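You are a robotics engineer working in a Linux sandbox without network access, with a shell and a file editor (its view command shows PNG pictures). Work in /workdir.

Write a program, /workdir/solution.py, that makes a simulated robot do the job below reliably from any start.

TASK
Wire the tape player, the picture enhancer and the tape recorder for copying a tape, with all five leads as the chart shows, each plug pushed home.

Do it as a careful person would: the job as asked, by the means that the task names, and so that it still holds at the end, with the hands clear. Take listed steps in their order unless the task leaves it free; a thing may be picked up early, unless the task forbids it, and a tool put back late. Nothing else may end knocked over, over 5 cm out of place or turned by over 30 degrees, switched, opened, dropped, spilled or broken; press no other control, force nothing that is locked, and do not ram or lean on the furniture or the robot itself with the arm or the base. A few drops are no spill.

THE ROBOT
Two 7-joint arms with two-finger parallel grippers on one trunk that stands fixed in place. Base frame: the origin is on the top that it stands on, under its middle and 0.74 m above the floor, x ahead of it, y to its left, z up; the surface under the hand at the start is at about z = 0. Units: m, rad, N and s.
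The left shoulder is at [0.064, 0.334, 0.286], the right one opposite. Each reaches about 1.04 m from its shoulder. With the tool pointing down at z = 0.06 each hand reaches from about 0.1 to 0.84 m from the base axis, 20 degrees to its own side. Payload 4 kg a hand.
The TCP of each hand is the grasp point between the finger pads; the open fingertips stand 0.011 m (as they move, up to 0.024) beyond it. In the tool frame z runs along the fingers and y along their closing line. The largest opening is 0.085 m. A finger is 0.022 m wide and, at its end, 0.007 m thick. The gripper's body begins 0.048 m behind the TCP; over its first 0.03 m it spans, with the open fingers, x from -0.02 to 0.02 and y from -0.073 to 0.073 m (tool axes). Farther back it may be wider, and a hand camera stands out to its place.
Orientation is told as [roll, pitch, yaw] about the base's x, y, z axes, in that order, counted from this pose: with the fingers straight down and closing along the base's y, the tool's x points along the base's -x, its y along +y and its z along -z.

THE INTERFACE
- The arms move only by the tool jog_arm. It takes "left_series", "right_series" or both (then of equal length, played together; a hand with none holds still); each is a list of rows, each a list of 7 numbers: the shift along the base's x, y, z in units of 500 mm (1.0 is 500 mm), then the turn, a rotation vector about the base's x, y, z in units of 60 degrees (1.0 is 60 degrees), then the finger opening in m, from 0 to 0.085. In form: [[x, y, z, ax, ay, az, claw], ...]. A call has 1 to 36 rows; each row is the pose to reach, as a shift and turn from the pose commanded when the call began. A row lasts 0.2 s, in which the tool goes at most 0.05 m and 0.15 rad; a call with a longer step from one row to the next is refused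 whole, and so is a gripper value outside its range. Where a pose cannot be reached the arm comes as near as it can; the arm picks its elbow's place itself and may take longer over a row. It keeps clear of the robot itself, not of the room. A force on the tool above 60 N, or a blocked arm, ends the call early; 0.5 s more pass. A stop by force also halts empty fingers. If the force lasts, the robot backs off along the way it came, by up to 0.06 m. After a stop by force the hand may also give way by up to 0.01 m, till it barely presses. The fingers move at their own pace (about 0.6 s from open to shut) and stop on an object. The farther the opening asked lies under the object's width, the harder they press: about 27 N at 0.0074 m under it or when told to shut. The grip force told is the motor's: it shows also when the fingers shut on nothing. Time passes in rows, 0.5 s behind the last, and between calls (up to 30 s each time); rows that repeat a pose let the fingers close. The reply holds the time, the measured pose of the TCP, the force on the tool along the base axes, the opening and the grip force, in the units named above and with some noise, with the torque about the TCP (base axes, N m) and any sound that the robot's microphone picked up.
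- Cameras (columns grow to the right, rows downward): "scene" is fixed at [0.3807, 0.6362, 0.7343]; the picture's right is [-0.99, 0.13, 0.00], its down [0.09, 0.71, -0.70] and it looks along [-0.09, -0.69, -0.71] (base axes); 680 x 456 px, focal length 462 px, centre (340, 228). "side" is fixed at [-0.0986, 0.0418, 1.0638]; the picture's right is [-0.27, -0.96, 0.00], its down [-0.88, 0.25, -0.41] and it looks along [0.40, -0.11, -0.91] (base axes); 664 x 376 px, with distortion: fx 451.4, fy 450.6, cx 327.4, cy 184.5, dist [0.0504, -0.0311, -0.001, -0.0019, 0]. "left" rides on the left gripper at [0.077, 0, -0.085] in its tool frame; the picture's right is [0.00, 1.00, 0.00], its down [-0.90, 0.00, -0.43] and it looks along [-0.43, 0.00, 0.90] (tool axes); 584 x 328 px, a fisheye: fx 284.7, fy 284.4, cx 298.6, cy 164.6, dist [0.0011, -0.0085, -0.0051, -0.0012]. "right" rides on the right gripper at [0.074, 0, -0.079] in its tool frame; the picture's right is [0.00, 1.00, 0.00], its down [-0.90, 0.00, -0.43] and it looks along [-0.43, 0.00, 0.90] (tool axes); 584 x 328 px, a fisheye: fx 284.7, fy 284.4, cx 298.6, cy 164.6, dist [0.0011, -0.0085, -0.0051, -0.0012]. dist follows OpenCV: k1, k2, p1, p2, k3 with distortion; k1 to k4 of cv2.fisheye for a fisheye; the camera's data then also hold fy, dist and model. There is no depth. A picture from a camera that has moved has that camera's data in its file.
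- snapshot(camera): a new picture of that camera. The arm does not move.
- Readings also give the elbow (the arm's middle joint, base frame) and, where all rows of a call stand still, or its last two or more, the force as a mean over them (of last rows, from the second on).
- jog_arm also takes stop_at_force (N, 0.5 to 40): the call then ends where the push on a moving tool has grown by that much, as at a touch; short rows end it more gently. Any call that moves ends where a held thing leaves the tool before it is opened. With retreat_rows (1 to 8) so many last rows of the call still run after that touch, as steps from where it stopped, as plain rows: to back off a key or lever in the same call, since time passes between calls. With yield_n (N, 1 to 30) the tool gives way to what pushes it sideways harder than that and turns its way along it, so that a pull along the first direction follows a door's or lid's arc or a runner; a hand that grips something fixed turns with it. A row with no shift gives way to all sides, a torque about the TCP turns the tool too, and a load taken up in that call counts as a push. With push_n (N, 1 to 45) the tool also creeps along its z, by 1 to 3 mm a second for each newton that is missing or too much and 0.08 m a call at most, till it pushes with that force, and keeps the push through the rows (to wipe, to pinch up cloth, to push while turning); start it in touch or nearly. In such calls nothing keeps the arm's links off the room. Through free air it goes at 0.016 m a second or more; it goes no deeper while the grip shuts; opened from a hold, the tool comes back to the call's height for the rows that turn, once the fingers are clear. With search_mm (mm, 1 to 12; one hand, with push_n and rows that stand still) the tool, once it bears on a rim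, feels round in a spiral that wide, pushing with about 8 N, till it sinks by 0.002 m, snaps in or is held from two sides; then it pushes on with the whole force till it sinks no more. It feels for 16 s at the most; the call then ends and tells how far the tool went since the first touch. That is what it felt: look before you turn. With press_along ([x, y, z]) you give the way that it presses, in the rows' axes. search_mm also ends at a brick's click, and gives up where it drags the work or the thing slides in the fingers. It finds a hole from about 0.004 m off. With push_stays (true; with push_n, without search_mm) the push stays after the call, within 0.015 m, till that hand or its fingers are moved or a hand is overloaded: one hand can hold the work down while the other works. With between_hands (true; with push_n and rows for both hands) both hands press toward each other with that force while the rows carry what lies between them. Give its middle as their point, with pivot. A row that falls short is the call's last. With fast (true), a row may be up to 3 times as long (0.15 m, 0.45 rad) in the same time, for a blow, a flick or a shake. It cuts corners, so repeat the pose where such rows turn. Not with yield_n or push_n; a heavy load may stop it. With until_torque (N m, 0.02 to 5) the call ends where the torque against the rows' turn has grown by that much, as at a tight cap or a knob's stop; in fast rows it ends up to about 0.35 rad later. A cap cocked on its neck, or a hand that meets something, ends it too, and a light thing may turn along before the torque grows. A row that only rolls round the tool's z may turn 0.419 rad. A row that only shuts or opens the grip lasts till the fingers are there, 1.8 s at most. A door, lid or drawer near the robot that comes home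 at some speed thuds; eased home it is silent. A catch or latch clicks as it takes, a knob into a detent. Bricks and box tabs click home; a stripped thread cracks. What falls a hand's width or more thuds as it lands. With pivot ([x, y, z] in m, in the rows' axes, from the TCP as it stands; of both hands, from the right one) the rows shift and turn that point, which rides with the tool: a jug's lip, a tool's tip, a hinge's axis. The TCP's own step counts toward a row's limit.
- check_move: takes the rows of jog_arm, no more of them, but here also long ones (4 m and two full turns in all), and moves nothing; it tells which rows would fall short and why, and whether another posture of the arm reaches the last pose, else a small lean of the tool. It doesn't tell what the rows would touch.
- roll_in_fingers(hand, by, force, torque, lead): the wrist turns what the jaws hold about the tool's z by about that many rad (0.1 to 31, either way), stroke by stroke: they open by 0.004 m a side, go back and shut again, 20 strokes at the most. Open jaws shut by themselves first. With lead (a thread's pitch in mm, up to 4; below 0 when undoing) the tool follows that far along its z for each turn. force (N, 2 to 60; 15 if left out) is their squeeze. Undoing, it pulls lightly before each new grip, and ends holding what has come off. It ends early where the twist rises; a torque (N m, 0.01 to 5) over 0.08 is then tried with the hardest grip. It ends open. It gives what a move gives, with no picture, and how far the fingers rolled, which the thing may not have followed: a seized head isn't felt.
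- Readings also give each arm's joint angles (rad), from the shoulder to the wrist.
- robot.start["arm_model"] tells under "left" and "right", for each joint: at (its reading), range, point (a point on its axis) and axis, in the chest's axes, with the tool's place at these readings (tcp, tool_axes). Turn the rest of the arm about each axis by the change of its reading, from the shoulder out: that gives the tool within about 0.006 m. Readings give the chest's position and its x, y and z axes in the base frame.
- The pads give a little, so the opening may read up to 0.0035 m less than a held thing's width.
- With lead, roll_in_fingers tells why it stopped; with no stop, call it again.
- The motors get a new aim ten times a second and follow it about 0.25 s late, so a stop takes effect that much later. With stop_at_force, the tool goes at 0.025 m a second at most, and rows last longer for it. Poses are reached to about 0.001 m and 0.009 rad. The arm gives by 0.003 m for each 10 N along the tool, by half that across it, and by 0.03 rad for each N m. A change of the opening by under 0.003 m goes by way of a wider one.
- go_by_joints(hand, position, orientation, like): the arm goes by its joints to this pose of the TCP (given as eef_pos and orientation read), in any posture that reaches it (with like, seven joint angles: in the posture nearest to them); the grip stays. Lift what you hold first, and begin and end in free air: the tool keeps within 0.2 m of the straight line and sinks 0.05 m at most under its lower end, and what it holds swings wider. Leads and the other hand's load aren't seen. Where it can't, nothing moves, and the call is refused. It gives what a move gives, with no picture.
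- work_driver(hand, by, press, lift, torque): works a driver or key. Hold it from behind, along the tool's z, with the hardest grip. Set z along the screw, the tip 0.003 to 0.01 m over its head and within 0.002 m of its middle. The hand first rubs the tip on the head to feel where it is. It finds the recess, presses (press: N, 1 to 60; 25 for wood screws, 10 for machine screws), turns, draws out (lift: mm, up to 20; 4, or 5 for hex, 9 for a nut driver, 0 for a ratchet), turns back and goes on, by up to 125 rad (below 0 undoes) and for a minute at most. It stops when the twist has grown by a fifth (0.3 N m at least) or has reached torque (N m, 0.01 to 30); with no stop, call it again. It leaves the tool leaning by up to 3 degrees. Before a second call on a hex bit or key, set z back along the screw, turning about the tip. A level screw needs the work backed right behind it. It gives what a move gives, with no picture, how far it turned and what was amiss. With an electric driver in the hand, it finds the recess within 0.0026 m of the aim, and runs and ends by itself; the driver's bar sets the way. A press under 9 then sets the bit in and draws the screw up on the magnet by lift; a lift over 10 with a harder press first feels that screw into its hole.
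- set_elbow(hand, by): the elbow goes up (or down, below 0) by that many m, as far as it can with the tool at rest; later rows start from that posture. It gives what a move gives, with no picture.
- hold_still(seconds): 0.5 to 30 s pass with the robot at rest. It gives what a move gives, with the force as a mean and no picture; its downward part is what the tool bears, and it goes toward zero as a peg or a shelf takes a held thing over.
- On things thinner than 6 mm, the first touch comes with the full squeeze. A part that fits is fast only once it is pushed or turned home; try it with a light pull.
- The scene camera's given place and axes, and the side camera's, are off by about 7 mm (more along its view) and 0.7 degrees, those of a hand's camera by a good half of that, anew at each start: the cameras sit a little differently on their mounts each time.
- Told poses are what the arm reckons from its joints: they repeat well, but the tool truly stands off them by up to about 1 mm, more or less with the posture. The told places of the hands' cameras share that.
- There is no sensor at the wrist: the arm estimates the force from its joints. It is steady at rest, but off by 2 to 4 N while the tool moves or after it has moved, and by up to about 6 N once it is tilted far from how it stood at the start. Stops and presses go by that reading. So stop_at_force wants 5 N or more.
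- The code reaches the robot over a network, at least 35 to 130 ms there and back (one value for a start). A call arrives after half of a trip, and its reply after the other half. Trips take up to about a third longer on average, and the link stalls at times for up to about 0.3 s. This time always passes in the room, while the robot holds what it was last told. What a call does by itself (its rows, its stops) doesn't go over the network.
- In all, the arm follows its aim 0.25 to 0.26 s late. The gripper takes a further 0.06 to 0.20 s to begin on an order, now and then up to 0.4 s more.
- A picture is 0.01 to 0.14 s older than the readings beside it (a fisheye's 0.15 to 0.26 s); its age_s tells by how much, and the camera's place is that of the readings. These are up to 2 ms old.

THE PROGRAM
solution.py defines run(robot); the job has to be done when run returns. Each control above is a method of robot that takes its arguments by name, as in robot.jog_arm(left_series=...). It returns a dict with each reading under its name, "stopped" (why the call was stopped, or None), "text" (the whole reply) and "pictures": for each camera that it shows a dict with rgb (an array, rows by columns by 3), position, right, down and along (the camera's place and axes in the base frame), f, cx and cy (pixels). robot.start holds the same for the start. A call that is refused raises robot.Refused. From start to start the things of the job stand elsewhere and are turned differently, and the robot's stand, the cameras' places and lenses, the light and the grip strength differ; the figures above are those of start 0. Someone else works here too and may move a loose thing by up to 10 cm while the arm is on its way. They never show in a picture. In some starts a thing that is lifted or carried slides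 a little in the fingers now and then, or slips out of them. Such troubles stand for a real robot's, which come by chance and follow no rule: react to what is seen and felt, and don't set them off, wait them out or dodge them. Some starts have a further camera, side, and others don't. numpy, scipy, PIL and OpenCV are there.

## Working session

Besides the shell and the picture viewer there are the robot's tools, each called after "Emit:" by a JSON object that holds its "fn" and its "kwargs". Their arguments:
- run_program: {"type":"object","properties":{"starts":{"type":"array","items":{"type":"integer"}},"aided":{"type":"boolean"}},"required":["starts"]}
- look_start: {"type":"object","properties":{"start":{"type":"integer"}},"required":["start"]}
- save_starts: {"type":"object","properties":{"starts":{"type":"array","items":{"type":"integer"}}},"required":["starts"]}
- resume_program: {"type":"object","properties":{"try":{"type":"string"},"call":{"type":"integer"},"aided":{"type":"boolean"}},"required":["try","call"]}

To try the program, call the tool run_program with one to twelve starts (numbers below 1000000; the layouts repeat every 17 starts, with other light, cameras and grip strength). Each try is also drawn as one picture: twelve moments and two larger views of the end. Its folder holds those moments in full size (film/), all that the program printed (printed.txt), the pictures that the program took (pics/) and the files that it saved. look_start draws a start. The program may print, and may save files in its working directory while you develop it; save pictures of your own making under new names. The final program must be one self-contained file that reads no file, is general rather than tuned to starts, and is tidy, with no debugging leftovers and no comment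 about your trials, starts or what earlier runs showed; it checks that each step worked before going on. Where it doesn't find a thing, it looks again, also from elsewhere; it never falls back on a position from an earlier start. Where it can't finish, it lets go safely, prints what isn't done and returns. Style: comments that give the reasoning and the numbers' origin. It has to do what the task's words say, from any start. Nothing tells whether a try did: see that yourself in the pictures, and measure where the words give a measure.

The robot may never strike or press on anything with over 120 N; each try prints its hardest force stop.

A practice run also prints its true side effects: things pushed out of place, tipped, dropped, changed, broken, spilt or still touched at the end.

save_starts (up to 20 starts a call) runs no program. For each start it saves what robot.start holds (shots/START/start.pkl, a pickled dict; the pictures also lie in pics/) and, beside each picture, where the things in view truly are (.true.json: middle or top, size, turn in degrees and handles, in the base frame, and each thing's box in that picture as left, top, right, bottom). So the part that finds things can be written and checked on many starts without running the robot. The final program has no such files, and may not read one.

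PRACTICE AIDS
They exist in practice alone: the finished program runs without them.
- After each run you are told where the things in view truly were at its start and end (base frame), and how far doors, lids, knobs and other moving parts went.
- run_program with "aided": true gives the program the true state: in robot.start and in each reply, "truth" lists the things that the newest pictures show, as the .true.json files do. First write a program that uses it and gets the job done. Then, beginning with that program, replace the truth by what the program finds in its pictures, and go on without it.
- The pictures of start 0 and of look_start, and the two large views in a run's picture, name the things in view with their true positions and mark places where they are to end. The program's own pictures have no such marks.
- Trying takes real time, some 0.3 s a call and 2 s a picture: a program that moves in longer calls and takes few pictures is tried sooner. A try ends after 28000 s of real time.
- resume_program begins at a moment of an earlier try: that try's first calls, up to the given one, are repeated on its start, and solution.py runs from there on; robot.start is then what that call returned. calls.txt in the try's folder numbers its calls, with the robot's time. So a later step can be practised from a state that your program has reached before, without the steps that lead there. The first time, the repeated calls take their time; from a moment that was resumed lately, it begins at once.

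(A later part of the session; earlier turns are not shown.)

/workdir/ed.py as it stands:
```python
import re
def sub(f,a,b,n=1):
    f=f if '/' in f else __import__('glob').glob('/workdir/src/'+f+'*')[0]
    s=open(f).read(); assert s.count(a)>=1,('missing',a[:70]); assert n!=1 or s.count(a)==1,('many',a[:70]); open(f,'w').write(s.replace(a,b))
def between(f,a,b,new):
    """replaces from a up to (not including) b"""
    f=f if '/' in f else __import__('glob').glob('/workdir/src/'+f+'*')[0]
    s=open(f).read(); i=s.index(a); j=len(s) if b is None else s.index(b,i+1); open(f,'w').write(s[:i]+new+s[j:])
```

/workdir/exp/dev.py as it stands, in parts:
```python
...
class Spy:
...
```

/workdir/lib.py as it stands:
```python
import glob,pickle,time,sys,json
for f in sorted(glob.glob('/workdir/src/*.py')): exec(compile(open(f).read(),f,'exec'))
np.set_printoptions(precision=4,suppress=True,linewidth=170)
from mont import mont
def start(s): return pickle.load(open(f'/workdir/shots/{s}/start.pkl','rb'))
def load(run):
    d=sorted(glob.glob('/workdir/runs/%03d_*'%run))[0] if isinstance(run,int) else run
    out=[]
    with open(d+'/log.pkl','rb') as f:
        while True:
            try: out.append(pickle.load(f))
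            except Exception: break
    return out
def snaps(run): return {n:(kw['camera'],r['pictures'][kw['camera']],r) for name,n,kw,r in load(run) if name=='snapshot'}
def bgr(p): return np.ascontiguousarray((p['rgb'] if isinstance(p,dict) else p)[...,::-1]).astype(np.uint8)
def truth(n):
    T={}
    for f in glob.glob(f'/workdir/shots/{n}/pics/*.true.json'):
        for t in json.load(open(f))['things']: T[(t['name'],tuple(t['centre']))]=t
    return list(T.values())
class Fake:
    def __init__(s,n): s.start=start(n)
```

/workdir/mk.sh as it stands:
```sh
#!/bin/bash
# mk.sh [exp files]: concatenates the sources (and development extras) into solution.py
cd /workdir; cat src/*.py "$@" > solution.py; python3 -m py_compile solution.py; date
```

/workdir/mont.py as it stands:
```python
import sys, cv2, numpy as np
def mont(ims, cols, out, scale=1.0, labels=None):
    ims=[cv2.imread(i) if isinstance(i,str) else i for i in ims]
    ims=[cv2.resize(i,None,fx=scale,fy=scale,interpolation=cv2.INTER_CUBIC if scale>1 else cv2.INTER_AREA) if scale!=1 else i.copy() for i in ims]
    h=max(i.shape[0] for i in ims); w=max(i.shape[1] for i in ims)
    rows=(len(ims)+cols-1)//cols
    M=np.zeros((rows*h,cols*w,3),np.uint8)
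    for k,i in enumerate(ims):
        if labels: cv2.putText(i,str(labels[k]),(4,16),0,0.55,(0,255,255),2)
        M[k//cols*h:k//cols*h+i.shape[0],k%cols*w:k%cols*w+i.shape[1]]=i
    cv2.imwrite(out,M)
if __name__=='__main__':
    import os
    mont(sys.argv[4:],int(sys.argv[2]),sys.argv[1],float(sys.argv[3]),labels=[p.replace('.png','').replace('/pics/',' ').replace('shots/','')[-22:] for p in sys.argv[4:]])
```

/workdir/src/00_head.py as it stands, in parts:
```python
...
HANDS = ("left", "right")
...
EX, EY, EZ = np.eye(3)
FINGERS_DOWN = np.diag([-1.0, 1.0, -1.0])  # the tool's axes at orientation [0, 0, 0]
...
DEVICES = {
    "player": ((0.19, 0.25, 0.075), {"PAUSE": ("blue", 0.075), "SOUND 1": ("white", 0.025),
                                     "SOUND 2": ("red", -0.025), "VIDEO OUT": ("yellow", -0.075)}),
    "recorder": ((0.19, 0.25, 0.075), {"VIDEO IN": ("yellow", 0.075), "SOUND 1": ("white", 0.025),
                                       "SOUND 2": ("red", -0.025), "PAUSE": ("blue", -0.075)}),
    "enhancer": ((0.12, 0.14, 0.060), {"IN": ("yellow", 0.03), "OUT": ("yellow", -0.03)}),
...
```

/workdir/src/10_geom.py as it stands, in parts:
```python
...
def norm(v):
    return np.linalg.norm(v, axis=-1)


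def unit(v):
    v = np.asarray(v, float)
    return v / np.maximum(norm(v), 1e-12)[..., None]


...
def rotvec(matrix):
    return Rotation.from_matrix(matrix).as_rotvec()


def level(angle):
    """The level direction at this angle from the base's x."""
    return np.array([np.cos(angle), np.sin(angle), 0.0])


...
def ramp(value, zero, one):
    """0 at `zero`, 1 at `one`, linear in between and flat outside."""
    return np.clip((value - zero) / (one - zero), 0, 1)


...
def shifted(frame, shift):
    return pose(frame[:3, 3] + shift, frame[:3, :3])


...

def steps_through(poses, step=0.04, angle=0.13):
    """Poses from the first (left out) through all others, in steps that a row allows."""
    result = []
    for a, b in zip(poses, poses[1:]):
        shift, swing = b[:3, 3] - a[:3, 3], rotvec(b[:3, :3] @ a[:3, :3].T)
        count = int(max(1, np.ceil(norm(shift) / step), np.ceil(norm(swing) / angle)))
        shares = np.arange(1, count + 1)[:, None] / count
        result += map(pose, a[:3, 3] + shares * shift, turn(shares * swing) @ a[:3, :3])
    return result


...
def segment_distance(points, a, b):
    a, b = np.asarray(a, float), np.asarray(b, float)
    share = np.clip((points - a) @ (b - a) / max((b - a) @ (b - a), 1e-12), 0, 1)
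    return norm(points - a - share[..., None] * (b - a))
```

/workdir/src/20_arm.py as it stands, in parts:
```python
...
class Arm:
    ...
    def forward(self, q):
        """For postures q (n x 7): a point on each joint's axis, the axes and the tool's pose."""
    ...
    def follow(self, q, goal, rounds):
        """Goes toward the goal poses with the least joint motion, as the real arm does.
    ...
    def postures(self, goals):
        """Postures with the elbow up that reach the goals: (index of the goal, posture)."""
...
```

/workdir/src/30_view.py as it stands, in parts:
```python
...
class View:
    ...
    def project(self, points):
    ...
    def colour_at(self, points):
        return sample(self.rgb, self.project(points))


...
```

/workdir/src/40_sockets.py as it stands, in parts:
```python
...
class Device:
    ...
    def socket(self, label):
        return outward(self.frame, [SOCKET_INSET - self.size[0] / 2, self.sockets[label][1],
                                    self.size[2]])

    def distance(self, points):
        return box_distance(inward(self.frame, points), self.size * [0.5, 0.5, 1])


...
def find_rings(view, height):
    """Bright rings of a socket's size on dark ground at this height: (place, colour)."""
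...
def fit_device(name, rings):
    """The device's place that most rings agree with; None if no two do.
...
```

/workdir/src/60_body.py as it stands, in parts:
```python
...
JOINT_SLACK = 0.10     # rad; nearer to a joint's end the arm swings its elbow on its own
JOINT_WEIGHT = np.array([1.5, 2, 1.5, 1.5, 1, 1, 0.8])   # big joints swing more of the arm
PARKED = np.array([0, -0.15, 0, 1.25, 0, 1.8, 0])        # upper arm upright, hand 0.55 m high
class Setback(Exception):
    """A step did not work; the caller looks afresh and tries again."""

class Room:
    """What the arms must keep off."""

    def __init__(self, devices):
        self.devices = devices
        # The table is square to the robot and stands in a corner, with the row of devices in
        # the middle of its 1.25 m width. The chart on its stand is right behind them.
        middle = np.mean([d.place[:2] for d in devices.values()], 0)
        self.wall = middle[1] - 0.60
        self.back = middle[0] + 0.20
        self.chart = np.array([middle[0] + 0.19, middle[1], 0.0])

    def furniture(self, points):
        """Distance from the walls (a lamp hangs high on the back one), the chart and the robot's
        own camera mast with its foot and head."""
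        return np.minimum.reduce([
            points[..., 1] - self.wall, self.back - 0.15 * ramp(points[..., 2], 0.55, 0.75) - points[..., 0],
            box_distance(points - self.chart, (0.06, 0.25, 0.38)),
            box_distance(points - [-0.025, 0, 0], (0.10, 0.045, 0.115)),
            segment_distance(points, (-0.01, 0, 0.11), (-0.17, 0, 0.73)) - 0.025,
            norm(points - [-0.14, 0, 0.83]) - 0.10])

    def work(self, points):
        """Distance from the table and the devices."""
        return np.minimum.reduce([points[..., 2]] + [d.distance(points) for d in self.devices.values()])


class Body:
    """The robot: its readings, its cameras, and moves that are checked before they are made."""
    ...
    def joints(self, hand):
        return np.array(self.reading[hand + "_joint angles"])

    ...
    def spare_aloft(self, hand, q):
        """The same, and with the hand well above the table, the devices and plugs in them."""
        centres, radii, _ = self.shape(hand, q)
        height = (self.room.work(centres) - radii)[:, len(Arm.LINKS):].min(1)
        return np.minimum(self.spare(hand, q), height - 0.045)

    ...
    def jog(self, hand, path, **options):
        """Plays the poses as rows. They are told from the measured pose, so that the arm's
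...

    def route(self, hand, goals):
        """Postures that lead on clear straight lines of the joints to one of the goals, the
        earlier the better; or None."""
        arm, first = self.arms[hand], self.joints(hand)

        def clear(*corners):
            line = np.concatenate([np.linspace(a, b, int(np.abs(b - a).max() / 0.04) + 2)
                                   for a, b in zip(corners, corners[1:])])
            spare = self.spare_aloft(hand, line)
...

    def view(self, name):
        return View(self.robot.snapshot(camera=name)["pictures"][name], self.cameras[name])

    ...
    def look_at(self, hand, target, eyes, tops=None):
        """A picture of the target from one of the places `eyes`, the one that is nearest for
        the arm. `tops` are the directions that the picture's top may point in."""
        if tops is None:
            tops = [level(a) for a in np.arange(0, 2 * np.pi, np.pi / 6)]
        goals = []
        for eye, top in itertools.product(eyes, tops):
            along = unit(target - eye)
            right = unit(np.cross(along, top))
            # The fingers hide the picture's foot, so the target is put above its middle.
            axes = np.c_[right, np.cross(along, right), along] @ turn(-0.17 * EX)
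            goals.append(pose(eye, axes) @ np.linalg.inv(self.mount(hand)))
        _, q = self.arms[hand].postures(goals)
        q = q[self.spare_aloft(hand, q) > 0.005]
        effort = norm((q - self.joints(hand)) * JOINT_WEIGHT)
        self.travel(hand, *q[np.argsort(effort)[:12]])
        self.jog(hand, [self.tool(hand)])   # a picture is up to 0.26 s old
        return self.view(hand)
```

```bash
cd /workdir && python3 - <<'E'
from ed import *
between('60','    def route(self','    def view(self','''    def clear_way(self, hand, line):
        """Whether the arm stays in free air on this close-set line of postures. An end that is
        itself near to something may be left or reached, no more."""
        spare = self.spare_aloft(hand, line)
        gone = np.r_[0, np.cumsum(np.abs(np.diff(line, axis=0)).max(1))]
        allowed = np.minimum(min(0, spare[0]) * ramp(gone, 0.64, 0.32),
                             min(0, spare[-1]) * ramp(gone[-1] - gone, 0.64, 0.32))
        return (spare >= allowed - 0.003).all()

    def route(self, hand, goals):
        """Postures that lead on clear straight lines of the joints to one of the goals, the
        earlier the better."""
        arm, first = self.arms[hand], self.joints(hand)

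        def clear(*corners):
            return self.clear_way(hand, joint_line(first, *corners))

        def raised(q):
            return arm.follow(q[None], shifted(arm.forward(q[None])[2][0], 0.12 * EZ), 4)[0][0]

        for goal in goals:
            if clear(goal):
                return [goal]
        for goal in goals:
            a, b = raised(first), raised(goal)
            for vias in ([a], [b], [a, b]):
                if clear(*vias, goal):
                    return vias + [goal]
        for goal in goals[:3]:
            a, b = raised(first), raised(goal)
            vias = (a + (b - a) * self.random.uniform(0.2, 0.8, (1500, 1))
                    + self.random.normal(size=(1500, 7)) * self.random.uniform(0.1, 0.8, (1500, 1)))
            vias = vias[self.spare_aloft(hand, vias) > 0.01]
            effort = norm((vias - a) * JOINT_WEIGHT) + norm((vias - b) * JOINT_WEIGHT)
            for via in vias[np.argsort(effort)[:600:3]]:
                for corners in ([via], [a, via, b]):
                    if clear(*corners, goal):
                        return corners + [goal]
        raise Setback(f"no clear way for the {hand} arm")

    def travel(self, hand, *goals, within=0.5):
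        """Takes the empty hand through free air to one of these postures; the elbow may end
        so many rad off. Rows are twice as fast as go_by_joints, but leave the elbow to the arm:
        they serve for as long as it goes a clear way, and goes it as foreseen."""
        arm, route = self.arms[hand], self.route(hand, goals)
        goal, line = route[-1], joint_line(self.joints(hand), *route)
        tools = arm.forward(line)[2]
        swings = norm(rotvec(tools[1:, :3, :3] @ tools[:-1, :3, :3].transpose(0, 2, 1)))
        rows = np.r_[0, np.cumsum(np.maximum.reduce([norm(np.diff(tools[:, :3, 3], axis=0)) / 0.046,
                                                     np.abs(np.diff(line, axis=0)).max(1) / 0.18,
                                                     swings / 0.135]))]
        marks = np.linspace(0, rows[-1], int(rows[-1]) + 2)[1:]
        path = list(arm.forward(np.array([np.interp(marks, rows, joint) for joint in line.T]).T)[2])
        foreseen = [self.joints(hand)]
        for tool in path:
            foreseen.append(arm.follow(foreseen[-1][None], tool, 3)[0][0])
        if (np.abs(np.diff(foreseen, axis=0)).max() < 0.3 and np.array(foreseen)[:, 3].max() < FOLDED
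                and self.clear_way(hand, joint_line(*foreseen, goal))):
            for part in np.array_split(np.arange(len(path)), len(path) // 20 + 1):
                if self.jog(hand, steps_through([self.tool(hand)] + [path[i] for i in part])):
                    raise Setback(f"the {hand} arm was stopped ({self.reading['stopped']})")
                if np.abs(self.joints(hand) - foreseen[part[-1] + 1]).max() > 0.2:
                    break
            if (np.abs(self.joints(hand) - goal).max() < within
                    and np.abs(self.tool(hand) - path[-1]).max() < 0.03):
                return
            route = self.route(hand, [goal])
        self.go_by_joints(hand, route)

    def go_by_joints(self, hand, route):
        while route:
            line = np.linspace(self.joints(hand), route[0], 13)
            tools = self.arms[hand].forward(line)[2]
            way = tools[:, :3, 3]
            # Beyond its bounds the robot would take a way of its own, unchecked here.
            if (segment_distance(way, way[0], way[-1]).max() > 0.12
                    or way[:, 2].min() < min(way[0, 2], way[-1, 2]) - 0.035):
                route.insert(0, line[6])
                continue
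            target = route.pop(0)
            angles = Rotation.from_matrix(tools[-1, :3, :3] @ FINGERS_DOWN).as_euler("xyz")
            try:
                self.reading = self.robot.go_by_joints(hand=hand, position=way[-1].tolist(),
                                                       orientation=angles.tolist(), like=target.tolist())
            except self.robot.Refused as refusal:
                raise Setback(f"the {hand} arm refused: {refusal}")
            if self.reading["stopped"] or np.abs(self.joints(hand) - target).max() > 0.4:
                raise Setback(f"the {hand} arm did not get there ({self.reading['stopped']})")

''')
sub('60','''JOINT_WEIGHT =''','''FOLDED = 2.35          # rad; it does so too with the elbow bent farther than this
JOINT_WEIGHT =''')
sub('60','''class Room:''','''def joint_line(*corners):
    return np.concatenate([np.linspace(a, b, int(np.abs(b - a).max() / 0.04) + 2)
                           for a, b in zip(corners, corners[1:])])


class Room:''')
sub('10','def steps_through(poses, step=0.04, angle=0.13):','def steps_through(poses, step=0.048, angle=0.14):')
sub('60','''        self.jog(hand, [self.tool(hand)])   # a picture is up to 0.26 s old
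''','''        self.jog(hand, [self.tool(hand)])   # a picture is up to 0.26 s old
''')
E
cat > exp/e4.py <<'E'
def run(robot):
    t0=time.time(); print('T0',t0)
    robot=Spy(robot); robot.verbose=True; b=Body(robot)
    V=[v for v in b.first_views if v.camera.name in HANDS]
    dev={n:fit_device(n,[r for v in V for r in find_rings(v,DEVICES[n][0][2])]) for n in DEVICES}
    b.room=Room(dev); mid=dev['enhancer'].place[1]
    T=robot.start['truth']
    for h,s,n in(('left',1,'player'),('right',-1,'recorder')):
        b.opening[h]=0.024
        c=dev[n].socket('SOUND 2' if s>0 else 'SOUND 1'); robot.tag='cal'
        V.append(b.look_at(h,c,[c+[-0.08,0,0.17]],[-EX]))
        V.append(b.look_at(h,c,[c+[-0.03,-s*0.05,0.19]],[s*EY]))
        V.append(b.look_at(h,c,[c+[-0.03,s*0.15,0.13]],[s*EY]))
        robot.tag='lookout'
        b.look_at(h,np.array([0.28,mid+s*0.25,0]),[np.array([0.17,mid+s*0.25,0.50]),np.array([0.24,mid+s*0.25,0.50])],[-EX])
    for h,s in(('left',1),('right',-1)):
        for col,k in(('white',0),('blue' if s>0 else 'red',0),('yellow' if s>0 else 'green',-1)):
            P=sorted([t['centre'] for t in T if t['name']==col+' plug'],key=lambda c:-s*c[1])
            if not P: continue
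            p=np.array(P[k]); robot.tag=col
            try:
                b.look_at(h,p,[p+0.19*unit([dx,dy,1]) for dx in(0.25,0.5) for dy in(-0.3,0,0.3)]+[p+0.26*unit([0.3,0,1])],[-EX,level(2.4),level(-2.4)])
                b.look_at(h,p,[p+0.19*unit([dx,dy,1]) for dx in(-0.7,-0.4) for dy in(-0.3,0,0.3)]+[p+0.26*unit([-0.4,0,1])],[-EX,level(2.4),level(-2.4)])
            except Setback as e: print(e)
        robot.tag='lookout'
        b.look_at(h,np.array([0.28,mid+s*0.25,0]),[np.array([0.30,mid+s*0.32,0.45])],[-EX])
    print('T1',time.time(),time.time()-t0)
E
./mk.sh exp/dev.py exp/e4.py; for s in 3 8 13; do python3 mock.py $s | cut -c1-60 | awk '/go_by|no clear|T1|did not/{print} {l=p;p=$0} END{print l}'; done
```

```text
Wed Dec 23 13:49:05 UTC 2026
   #4 16.7 go_by_joints left [0.4471, 0.0026, 0.1546] F [0.0
   #8 24.2 go_by_joints left [0.4364, 0.116, 0.1759] F [0.0,
   #22 46.4 go_by_joints right [0.4255, -0.3708, 0.1759] F [
   #25 54.6 go_by_joints right [0.2996, -0.3674, 0.4018] F [
   #31 61.6 go_by_joints left [0.3142, 0.2642, 0.103] F [0.0
no clear way for the left arm
no clear way for the left arm
   #34 66.1 go_by_joints left [0.3465, 0.1859, 0.3469] F [0.
no clear way for the right arm
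no clear way for the right arm
T1 1798033746.9266102 0.978083610534668
   #44 76.7 jog_arm right [0.347, -0.4213, 0.3465] F [0.0, 0
   #4 17.3 go_by_joints left [0.4403, 0.1047, 0.1546] F [0.0
   #7 25.5 go_by_joints left [0.4295, 0.2183, 0.1764] F [0.0
   #17 52.4 go_by_joints right [0.4409, -0.1538, 0.1545] F [
   #20 57.4 go_by_joints right [0.3156, -0.224, 0.1347] F [0
   #21 61.6 go_by_joints right [0.4303, -0.2669, 0.1753] F [
   #32 80.6 go_by_joints left [0.3281, 0.2533, 0.0894] F [0.
   #38 87.7 go_by_joints left [0.2441, 0.2253, 0.0894] F [0.
no clear way for the left arm
   #41 92.6 go_by_joints left [0.347, 0.2943, 0.347] F [0.0,
   #47 100.1 go_by_joints right [0.3048, -0.2875, 0.0888] F 
   #50 103.1 go_by_joints right [0.3048, -0.2875, 0.2088] F 
   #51 106.4 go_by_joints right [0.4589, -0.4551, 0.1464] F 
   #57 120.1 go_by_joints right [0.3711, -0.449, 0.103] F [0
no clear way for the right arm
   #60 125.4 go_by_joints right [0.3459, -0.3125, 0.347] F [
T1 1798033748.45746 1.2137787342071533
   #61 126.2 jog_arm right [0.3459, -0.3125, 0.347] F [0.0, 
   #4 17.5 go_by_joints left [0.4317, 0.1098, 0.1543] F [0.0
   #8 24.8 go_by_joints left [0.421, 0.223, 0.1757] F [0.0, 
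   #18 51.7 go_by_joints right [0.4321, -0.1627, 0.154] F [0
   #21 60.1 go_by_joints right [0.4213, -0.2759, 0.1758] F [
   #37 83.5 go_by_joints left [0.2693, 0.4859, 0.0893] F [0.
no clear way for the right arm
   #61 113.8 go_by_joints right [0.3469, -0.3255, 0.3466] F 
T1 1798033749.9752145 1.2207932472229004
   #62 114.6 jog_arm right [0.3469, -0.3255, 0.3466] F [0.0,
```

```bash
cd /workdir && cat > exp/e4.py <<'E'
def run(robot):
    t0=time.time(); print('T0',t0)
    robot=Spy(robot); robot.verbose=True; b=Body(robot)
    V=[v for v in b.first_views if v.camera.name in HANDS]
    dev={n:fit_device(n,[r for v in V for r in find_rings(v,DEVICES[n][0][2])]) for n in DEVICES}
    b.room=Room(dev); mid=dev['enhancer'].place[1]
    T=robot.start['truth']
    def lookout(h,s):
        robot.tag='lookout'
        b.look_at(h,np.array([0.28,mid+s*0.24,0]),[np.array([x,mid+s*y,0.46]) for x in(0.25,0.33) for y in (0.24,0.3)],[EX])
    for h,s,n in(('left',1,'player'),('right',-1,'recorder')):
        b.opening[h]=0.024
        c=dev[n].socket('SOUND 2' if s>0 else 'SOUND 1'); robot.tag='cal'
        V.append(b.look_at(h,c,[c+[-0.03,-s*0.05,0.19]],[s*EY])); print('Q',b.joints(h))
        V.append(b.look_at(h,c,[c+[-0.03,s*0.15,0.13]],[s*EY])); print('Q',b.joints(h))
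        V.append(b.look_at(h,c,[c+[-0.05,0,0.18]],[EX])); print('Q',b.joints(h))
        lookout(h,s); print('Q',b.joints(h))
    for h,s in(('left',1),('right',-1)):
        for col,k in(('white',0),('blue' if s>0 else 'red',0),('yellow' if s>0 else 'green',-1)):
            P=sorted([t['centre'] for t in T if t['name']==col+' plug'],key=lambda c:-s*c[1])
            if not P: continue
            p=np.array(P[k]); robot.tag=col
            try:
                b.look_at(h,p,[p+d*unit([dx,dy,1]) for dx in(0.35,) for dy in(-0.3,0.3) for d in(0.19,0.27)]); print('Q',b.joints(h))
                b.look_at(h,p,[p+d*unit([dx,dy,1]) for dx in(-0.35,) for dy in(-0.3,0.3) for d in(0.19,0.27)]); print('Q',b.joints(h))
            except Setback as e: print(e)
        lookout(h,s)
    print('T1',time.time(),time.time()-t0)
E
./mk.sh exp/dev.py exp/e4.py; for s in 3 8; do python3 mock.py $s | cut -c1-70 | awk '/go_by|no clear|T1|did not|^Q/{print} {l=p;p=$0} END{print l}'; done; python3 - <<'E'
from lib import *
for s in range(0,20,2): S=start(s); print(S['left_joint angles'],S['left_eef_pos'],S['right_joint angles'],S['right_eef_pos'])
E
```

```text
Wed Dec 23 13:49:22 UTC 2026
   #3 11.1 go_by_joints left [0.4471, 0.0026, 0.1546] F [0.0, 0.0, 0.0
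Q [ 1.0976  0.8582  0.3035  1.2089  0.221   1.4263 -2.5432]
   #7 18.6 go_by_joints left [0.4364, 0.116, 0.1759] F [0.0, 0.0, 0.0]
Q [ 0.6472  0.3671  0.6404  2.1985 -1.2295  0.8269 -0.6044]
   #8 19.4 jog_arm left [0.4364, 0.116, 0.1759] F [0.0, 0.0, 0.0] gap 
   #1 15.3 go_by_joints left [0.4403, 0.1047, 0.1546] F [0.0, 0.0, 0.0
Q [ 0.7489  0.6859 -0.152   1.5596  0.5569  1.2993 -2.7586]
   #4 23.5 go_by_joints left [0.4295, 0.2183, 0.1764] F [0.0, 0.0, 0.0
Q [ 0.4807  0.4024  0.8582  2.2209 -1.1323  1.059  -0.3625]
   #5 24.3 jog_arm left [0.4295, 0.2183, 0.1764] F [0.0, 0.0, 0.0] gap
[0.834, 0.562, 0.229, 0.892, -0.122, 1.698, 2.485] [0.4588, -0.0286, 0.3708] [0.641, 0.23, 1.136, 1.618, -0.211, 1.428, -2.625] [0.4214, -0.4236, 0.3384]
[-0.19, 0.199, -0.653, 1.553, 0.124, 1.431, 2.67] [0.4113, 0.2055, 0.3466] [0.433, 0.204, -0.305, 1.461, 0.063, 1.484, 2.407] [0.3662, -0.0841, 0.3622]
[0.276, 0.15, -0.41, 1.52, 0.061, 1.484, 2.454] [0.3581, 0.1157, 0.3657] [-0.679, 0.663, -1.419, 1.585, 0.658, 1.466, 2.36] [0.4699, -0.2735, 0.2826]
[0.274, 0.429, -0.438, 1.433, 0.183, 1.318, 2.419] [0.4524, 0.0825, 0.2829] [-0.71, 0.628, -1.412, 1.391, 0.621, 1.621, 2.513] [0.488, -0.3069, 0.3406]
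[0.052, 0.368, -0.602, 1.536, 0.213, 1.304, 2.463] [0.4407, 0.1329, 0.2889] [-0.374, 0.515, -0.972, 1.482, 0.429, 1.368, 2.519] [0.4937, -0.2266, 0.2852]
[-0.632, 0.429, -1.365, 1.649, 0.426, 1.41, 2.356] [0.4069, 0.2145, 0.3145] [-0.021, 0.314, -0.661, 1.396, 0.19, 1.496, 2.51] [0.4349, -0.1486, 0.3555]
[-0.094, 0.344, -0.763, 1.492, 0.241, 1.4, 2.461] [0.4343, 0.1507, 0.3227] [-0.766, 0.379, -1.463, 1.564, 0.377, 1.536, 2.44] [0.3961, -0.2341, 0.3613]
[1.03, 0.433, 1.497, 1.784, -0.443, 1.346, -2.574] [0.4258, 0.3386, 0.2833] [0.611, 0.288, -0.155, 1.538, 0.044, 1.323, 2.367] [0.3729, -0.0496, 0.3027]
[-0.187, 0.257, -0.752, 1.443, 0.175, 1.51, 2.58] [0.422, 0.1835, 0.3666] [-0.604, 0.586, -1.325, 1.456, 0.56, 1.534, 2.443] [0.4772, -0.2601, 0.3221]
[0.129, 0.386, -0.543, 1.497, 0.204, 1.314, 2.45] [0.445, 0.1174, 0.2891] [-0.826, 0.579, -1.501, 1.524, 0.578, 1.571, 2.482] [0.4498, -0.3054, 0.3357]Traceback (most recent call last):
  File "/workdir/mock.py", line 31, in <module>
    os.chdir('/workdir/tmp'); run(Mock(int(sys.argv[1])))
                              ~~~^^^^^^^^^^^^^^^^^^^^^^^^
  File "/workdir/solution.py", line 738, in run
    V.append(b.look_at(h,c,[c+[-0.05,0,0.18]],[EX])); print('Q',b.joints(h))
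             ~~~~~~~~~^^^^^^^^^^^^^^^^^^^^^^^^^^^^^
  File "/workdir/solution.py", line 697, in look_at
    self.travel(hand, *q[np.argsort(effort)[:12]])
    ~~~~~~~~~~~^^^^^^^^^^^^^^^^^^^^^^^^^^^^^^^^^^^
  File "/workdir/solution.py", line 625, in travel
    arm, route = self.arms[hand], self.route(hand, goals)
                                  ~~~~~~~~~~^^^^^^^^^^^^^
  File "/workdir/solution.py", line 619, in route
    raise Setback(f"no clear way for the {hand} arm")
<run_path>.Setback: no clear way for the left arm
Traceback (most recent call last):
  File "/workdir/mock.py", line 31, in <module>
    os.chdir('/workdir/tmp'); run(Mock(int(sys.argv[1])))
                              ~~~^^^^^^^^^^^^^^^^^^^^^^^^
  File "/workdir/solution.py", line 738, in run
    V.append(b.look_at(h,c,[c+[-0.05,0,0.18]],[EX])); print('Q',b.joints(h))
             ~~~~~~~~~^^^^^^^^^^^^^^^^^^^^^^^^^^^^^
  File "/workdir/solution.py", line 697, in look_at
    self.travel(hand, *q[np.argsort(effort)[:12]])
    ~~~~~~~~~~~^^^^^^^^^^^^^^^^^^^^^^^^^^^^^^^^^^^
  File "/workdir/solution.py", line 625, in travel
    arm, route = self.arms[hand], self.route(hand, goals)
                                  ~~~~~~~~~~^^^^^^^^^^^^^
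  File "/workdir/solution.py", line 619, in route
    raise Setback(f"no clear way for the {hand} arm")
<run_path>.Setback: no clear way for the left arm
```

```bash
cd /workdir && cat > c1.py <<'E'
from lib import *
rows={}
for s in range(20):
    b=Body(Fake(s)); T=truth(s)
    for v in b.first_views:
        if v.camera.name not in HANDS: continue
        R=find_rings(v,0.075); dev={n:fit_device(n,[r for w in b.first_views if w.camera.name in HANDS for r in find_rings(w,DEVICES[n][0][2])]) for n in DEVICES}
        x,y=np.mgrid[0.1:0.6:0.01,-0.5:0.5:0.01]; P=np.stack([x,y,0*x],-1).reshape(-1,3)
        P=P[(np.min([d.distance(P) for d in dev.values()],0)>0.04)&(P[:,0]<dev['enhancer'].place[0])]; px=v.project(P); k=(px[:,1]>3)&(px[:,1]<190)&(abs(px[:,0]-292)<240)
        if k.sum()<10: continue
        tab=np.median(v.colour_at(P[k]),0)
        w=[p for p,c in R if min(norm(p-dev[n].socket('SOUND 1')) for n in('player','recorder'))<0.02]
        a=np.arange(12)*np.pi/6
        W=max([np.median(v.colour_at(p+0.0075*np.c_[np.cos(a),np.sin(a),0*a]),0) for p in w],key=lambda c:c.sum()) if w else np.ones(3)
        print(s,v.camera.name[0],tab.round(),(tab/tab[1]).round(2),'white',W.round(),(W/W[1]).round(2),'rel',(tab/W/(tab/W)[1]).round(2),(tab/W)[1].round(2))
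E
python3 c1.py; python3 mont.py tmp/a.png 4 0.78 $(for s in $(seq 0 19); do echo shots/$s/pics/000_left.png; done)
```

```text
0 r [154. 113.  71.] [1.37 1.   0.63] white [231. 216. 200.] [1.07 1.   0.92] rel [1.28 1.   0.69] 0.52
0 l [122.  88.  59.] [1.38 1.   0.66] white [244. 229. 206.] [1.07 1.   0.9 ] rel [1.29 1.   0.74] 0.39
1 r [128.  97.  59.] [1.31 1.   0.6 ] white [212. 206. 182.] [1.03 1.   0.88] rel [1.27 1.   0.68] 0.47
1 l [108.  75.  44.] [1.44 1.   0.58] white [206. 189. 161.] [1.09 1.   0.85] rel [1.32 1.   0.68] 0.4
2 r [141.  97.  55.] [1.45 1.   0.57] white [255. 238. 212.] [1.07 1.   0.89] rel [1.36 1.   0.64] 0.41
2 l [136.  92.  49.] [1.47 1.   0.54] white [238. 217. 190.] [1.1  1.   0.87] rel [1.34 1.   0.61] 0.43
3 r [117.  88.  59.] [1.33 1.   0.67] white [205. 199. 176.] [1.03 1.   0.89] rel [1.29 1.   0.75] 0.44
3 l [126. 104.  70.] [1.22 1.   0.67] white [212. 218. 197.] [0.97 1.   0.9 ] rel [1.25 1.   0.75] 0.47
4 r [114.  83.  50.] [1.37 1.   0.61] white [185. 177. 159.] [1.05 1.   0.9 ] rel [1.31 1.   0.68] 0.47
4 l [175. 129.  83.] [1.35 1.   0.64] white [255. 254. 233.] [1.01 1.   0.92] rel [1.35 1.   0.7 ] 0.51
5 r [110.  75.  41.] [1.45 1.   0.54] white [203. 188. 158.] [1.08 1.   0.84] rel [1.34 1.   0.64] 0.4
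5 l [118.  82.  46.] [1.43 1.   0.56] white [195. 178. 149.] [1.1  1.   0.84] rel [1.31 1.   0.66] 0.46
6 r [125.  91.  52.] [1.37 1.   0.57] white [199. 184. 162.] [1.08 1.   0.88] rel [1.26 1.   0.65] 0.5
6 l [145. 106.  66.] [1.37 1.   0.62] white [239. 228. 199.] [1.05 1.   0.87] rel [1.3  1.   0.71] 0.46
7 r [109.  71.  39.] [1.53 1.   0.55] white [191. 172. 149.] [1.11 1.   0.87] rel [1.38 1.   0.63] 0.41
7 l [141.  99.  59.] [1.43 1.   0.6 ] white [224. 210. 185.] [1.07 1.   0.88] rel [1.33 1.   0.68] 0.47
8 r [136.  93.  49.] [1.47 1.   0.53] white [233. 223. 196.] [1.05 1.   0.88] rel [1.4  1.   0.61] 0.42
8 l [154. 107.  61.] [1.44 1.   0.57] white [252. 233. 200.] [1.08 1.   0.86] rel [1.33 1.   0.66] 0.46
9 r [160. 119.  70.] [1.34 1.   0.58] white [228. 211. 183.] [1.08 1.   0.87] rel [1.24 1.   0.68] 0.56
9 l [153. 107.  62.] [1.44 1.   0.58] white [252. 234. 206.] [1.08 1.   0.88] rel [1.34 1.   0.66] 0.46
10 r [105.  79.  48.] [1.32 1.   0.61] white [193. 183. 157.] [1.06 1.   0.86] rel [1.25 1.   0.71] 0.43
10 l [137.  98.  60.] [1.4  1.   0.61] white [210. 195. 164.] [1.08 1.   0.84] rel [1.31 1.   0.73] 0.5
11 r [114.  81.  46.] [1.4  1.   0.56] white [177. 165. 142.] [1.07 1.   0.86] rel [1.31 1.   0.66] 0.49
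11 l [122.  86.  51.] [1.42 1.   0.59] white [175. 159. 134.] [1.1  1.   0.84] rel [1.29 1.   0.7 ] 0.54
12 r [146. 101.  61.] [1.44 1.   0.6 ] white [212. 194. 166.] [1.09 1.   0.85] rel [1.32 1.   0.7 ] 0.52
12 l [134.  94.  56.] [1.42 1.   0.59] white [197. 181. 156.] [1.09 1.   0.86] rel [1.3  1.   0.69] 0.52
13 r [105.  70.  38.] [1.5  1.   0.55] white [194. 186. 166.] [1.05 1.   0.9 ] rel [1.43 1.   0.61] 0.38
13 l [117.  85.  52.] [1.37 1.   0.61] white [209. 200. 178.] [1.04 1.   0.89] rel [1.32 1.   0.68] 0.43
14 r [107.  75.  38.] [1.43 1.   0.51] white [212. 200. 172.] [1.06 1.   0.86] rel [1.34 1.   0.6 ] 0.37
14 l [143. 106.  62.] [1.36 1.   0.59] white [237. 229. 202.] [1.03 1.   0.88] rel [1.32 1.   0.66] 0.46
15 r [149. 102.  59.] [1.47 1.   0.59] white [230. 213. 187.] [1.08 1.   0.88] rel [1.36 1.   0.67] 0.48
15 l [140.  94.  55.] [1.48 1.   0.58] white [252. 243. 217.] [1.04 1.   0.89] rel [1.43 1.   0.65] 0.39
16 r [125.  95.  56.] [1.32 1.   0.59] white [204. 195. 171.] [1.05 1.   0.88] rel [1.26 1.   0.67] 0.49
16 l [126.  87.  49.] [1.45 1.   0.57] white [193. 179. 157.] [1.08 1.   0.88] rel [1.35 1.   0.65] 0.48
17 r [125.  88.  55.] [1.42 1.   0.62] white [195. 176. 156.] [1.11 1.   0.89] rel [1.29 1.   0.7 ] 0.5
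17 l [115.  82.  53.] [1.41 1.   0.65] white [218. 199. 174.] [1.1  1.   0.88] rel [1.29 1.   0.74] 0.41
18 r [155. 108.  60.] [1.43 1.   0.55] white [255. 248. 209.] [1.03 1.   0.84] rel [1.39 1.   0.65] 0.44
18 l [160. 112.  61.] [1.43 1.   0.55] white [255. 253. 217.] [1.01 1.   0.86] rel [1.42 1.   0.63] 0.44
19 r [106.  70.  34.] [1.52 1.   0.48] white [225. 206. 177.] [1.09 1.   0.86] rel [1.39 1.   0.56] 0.34
19 l [155. 111.  67.] [1.4  1.   0.61] white [255. 255. 233.] [1.   1.   0.91] rel [1.4  1.   0.66] 0.43
```

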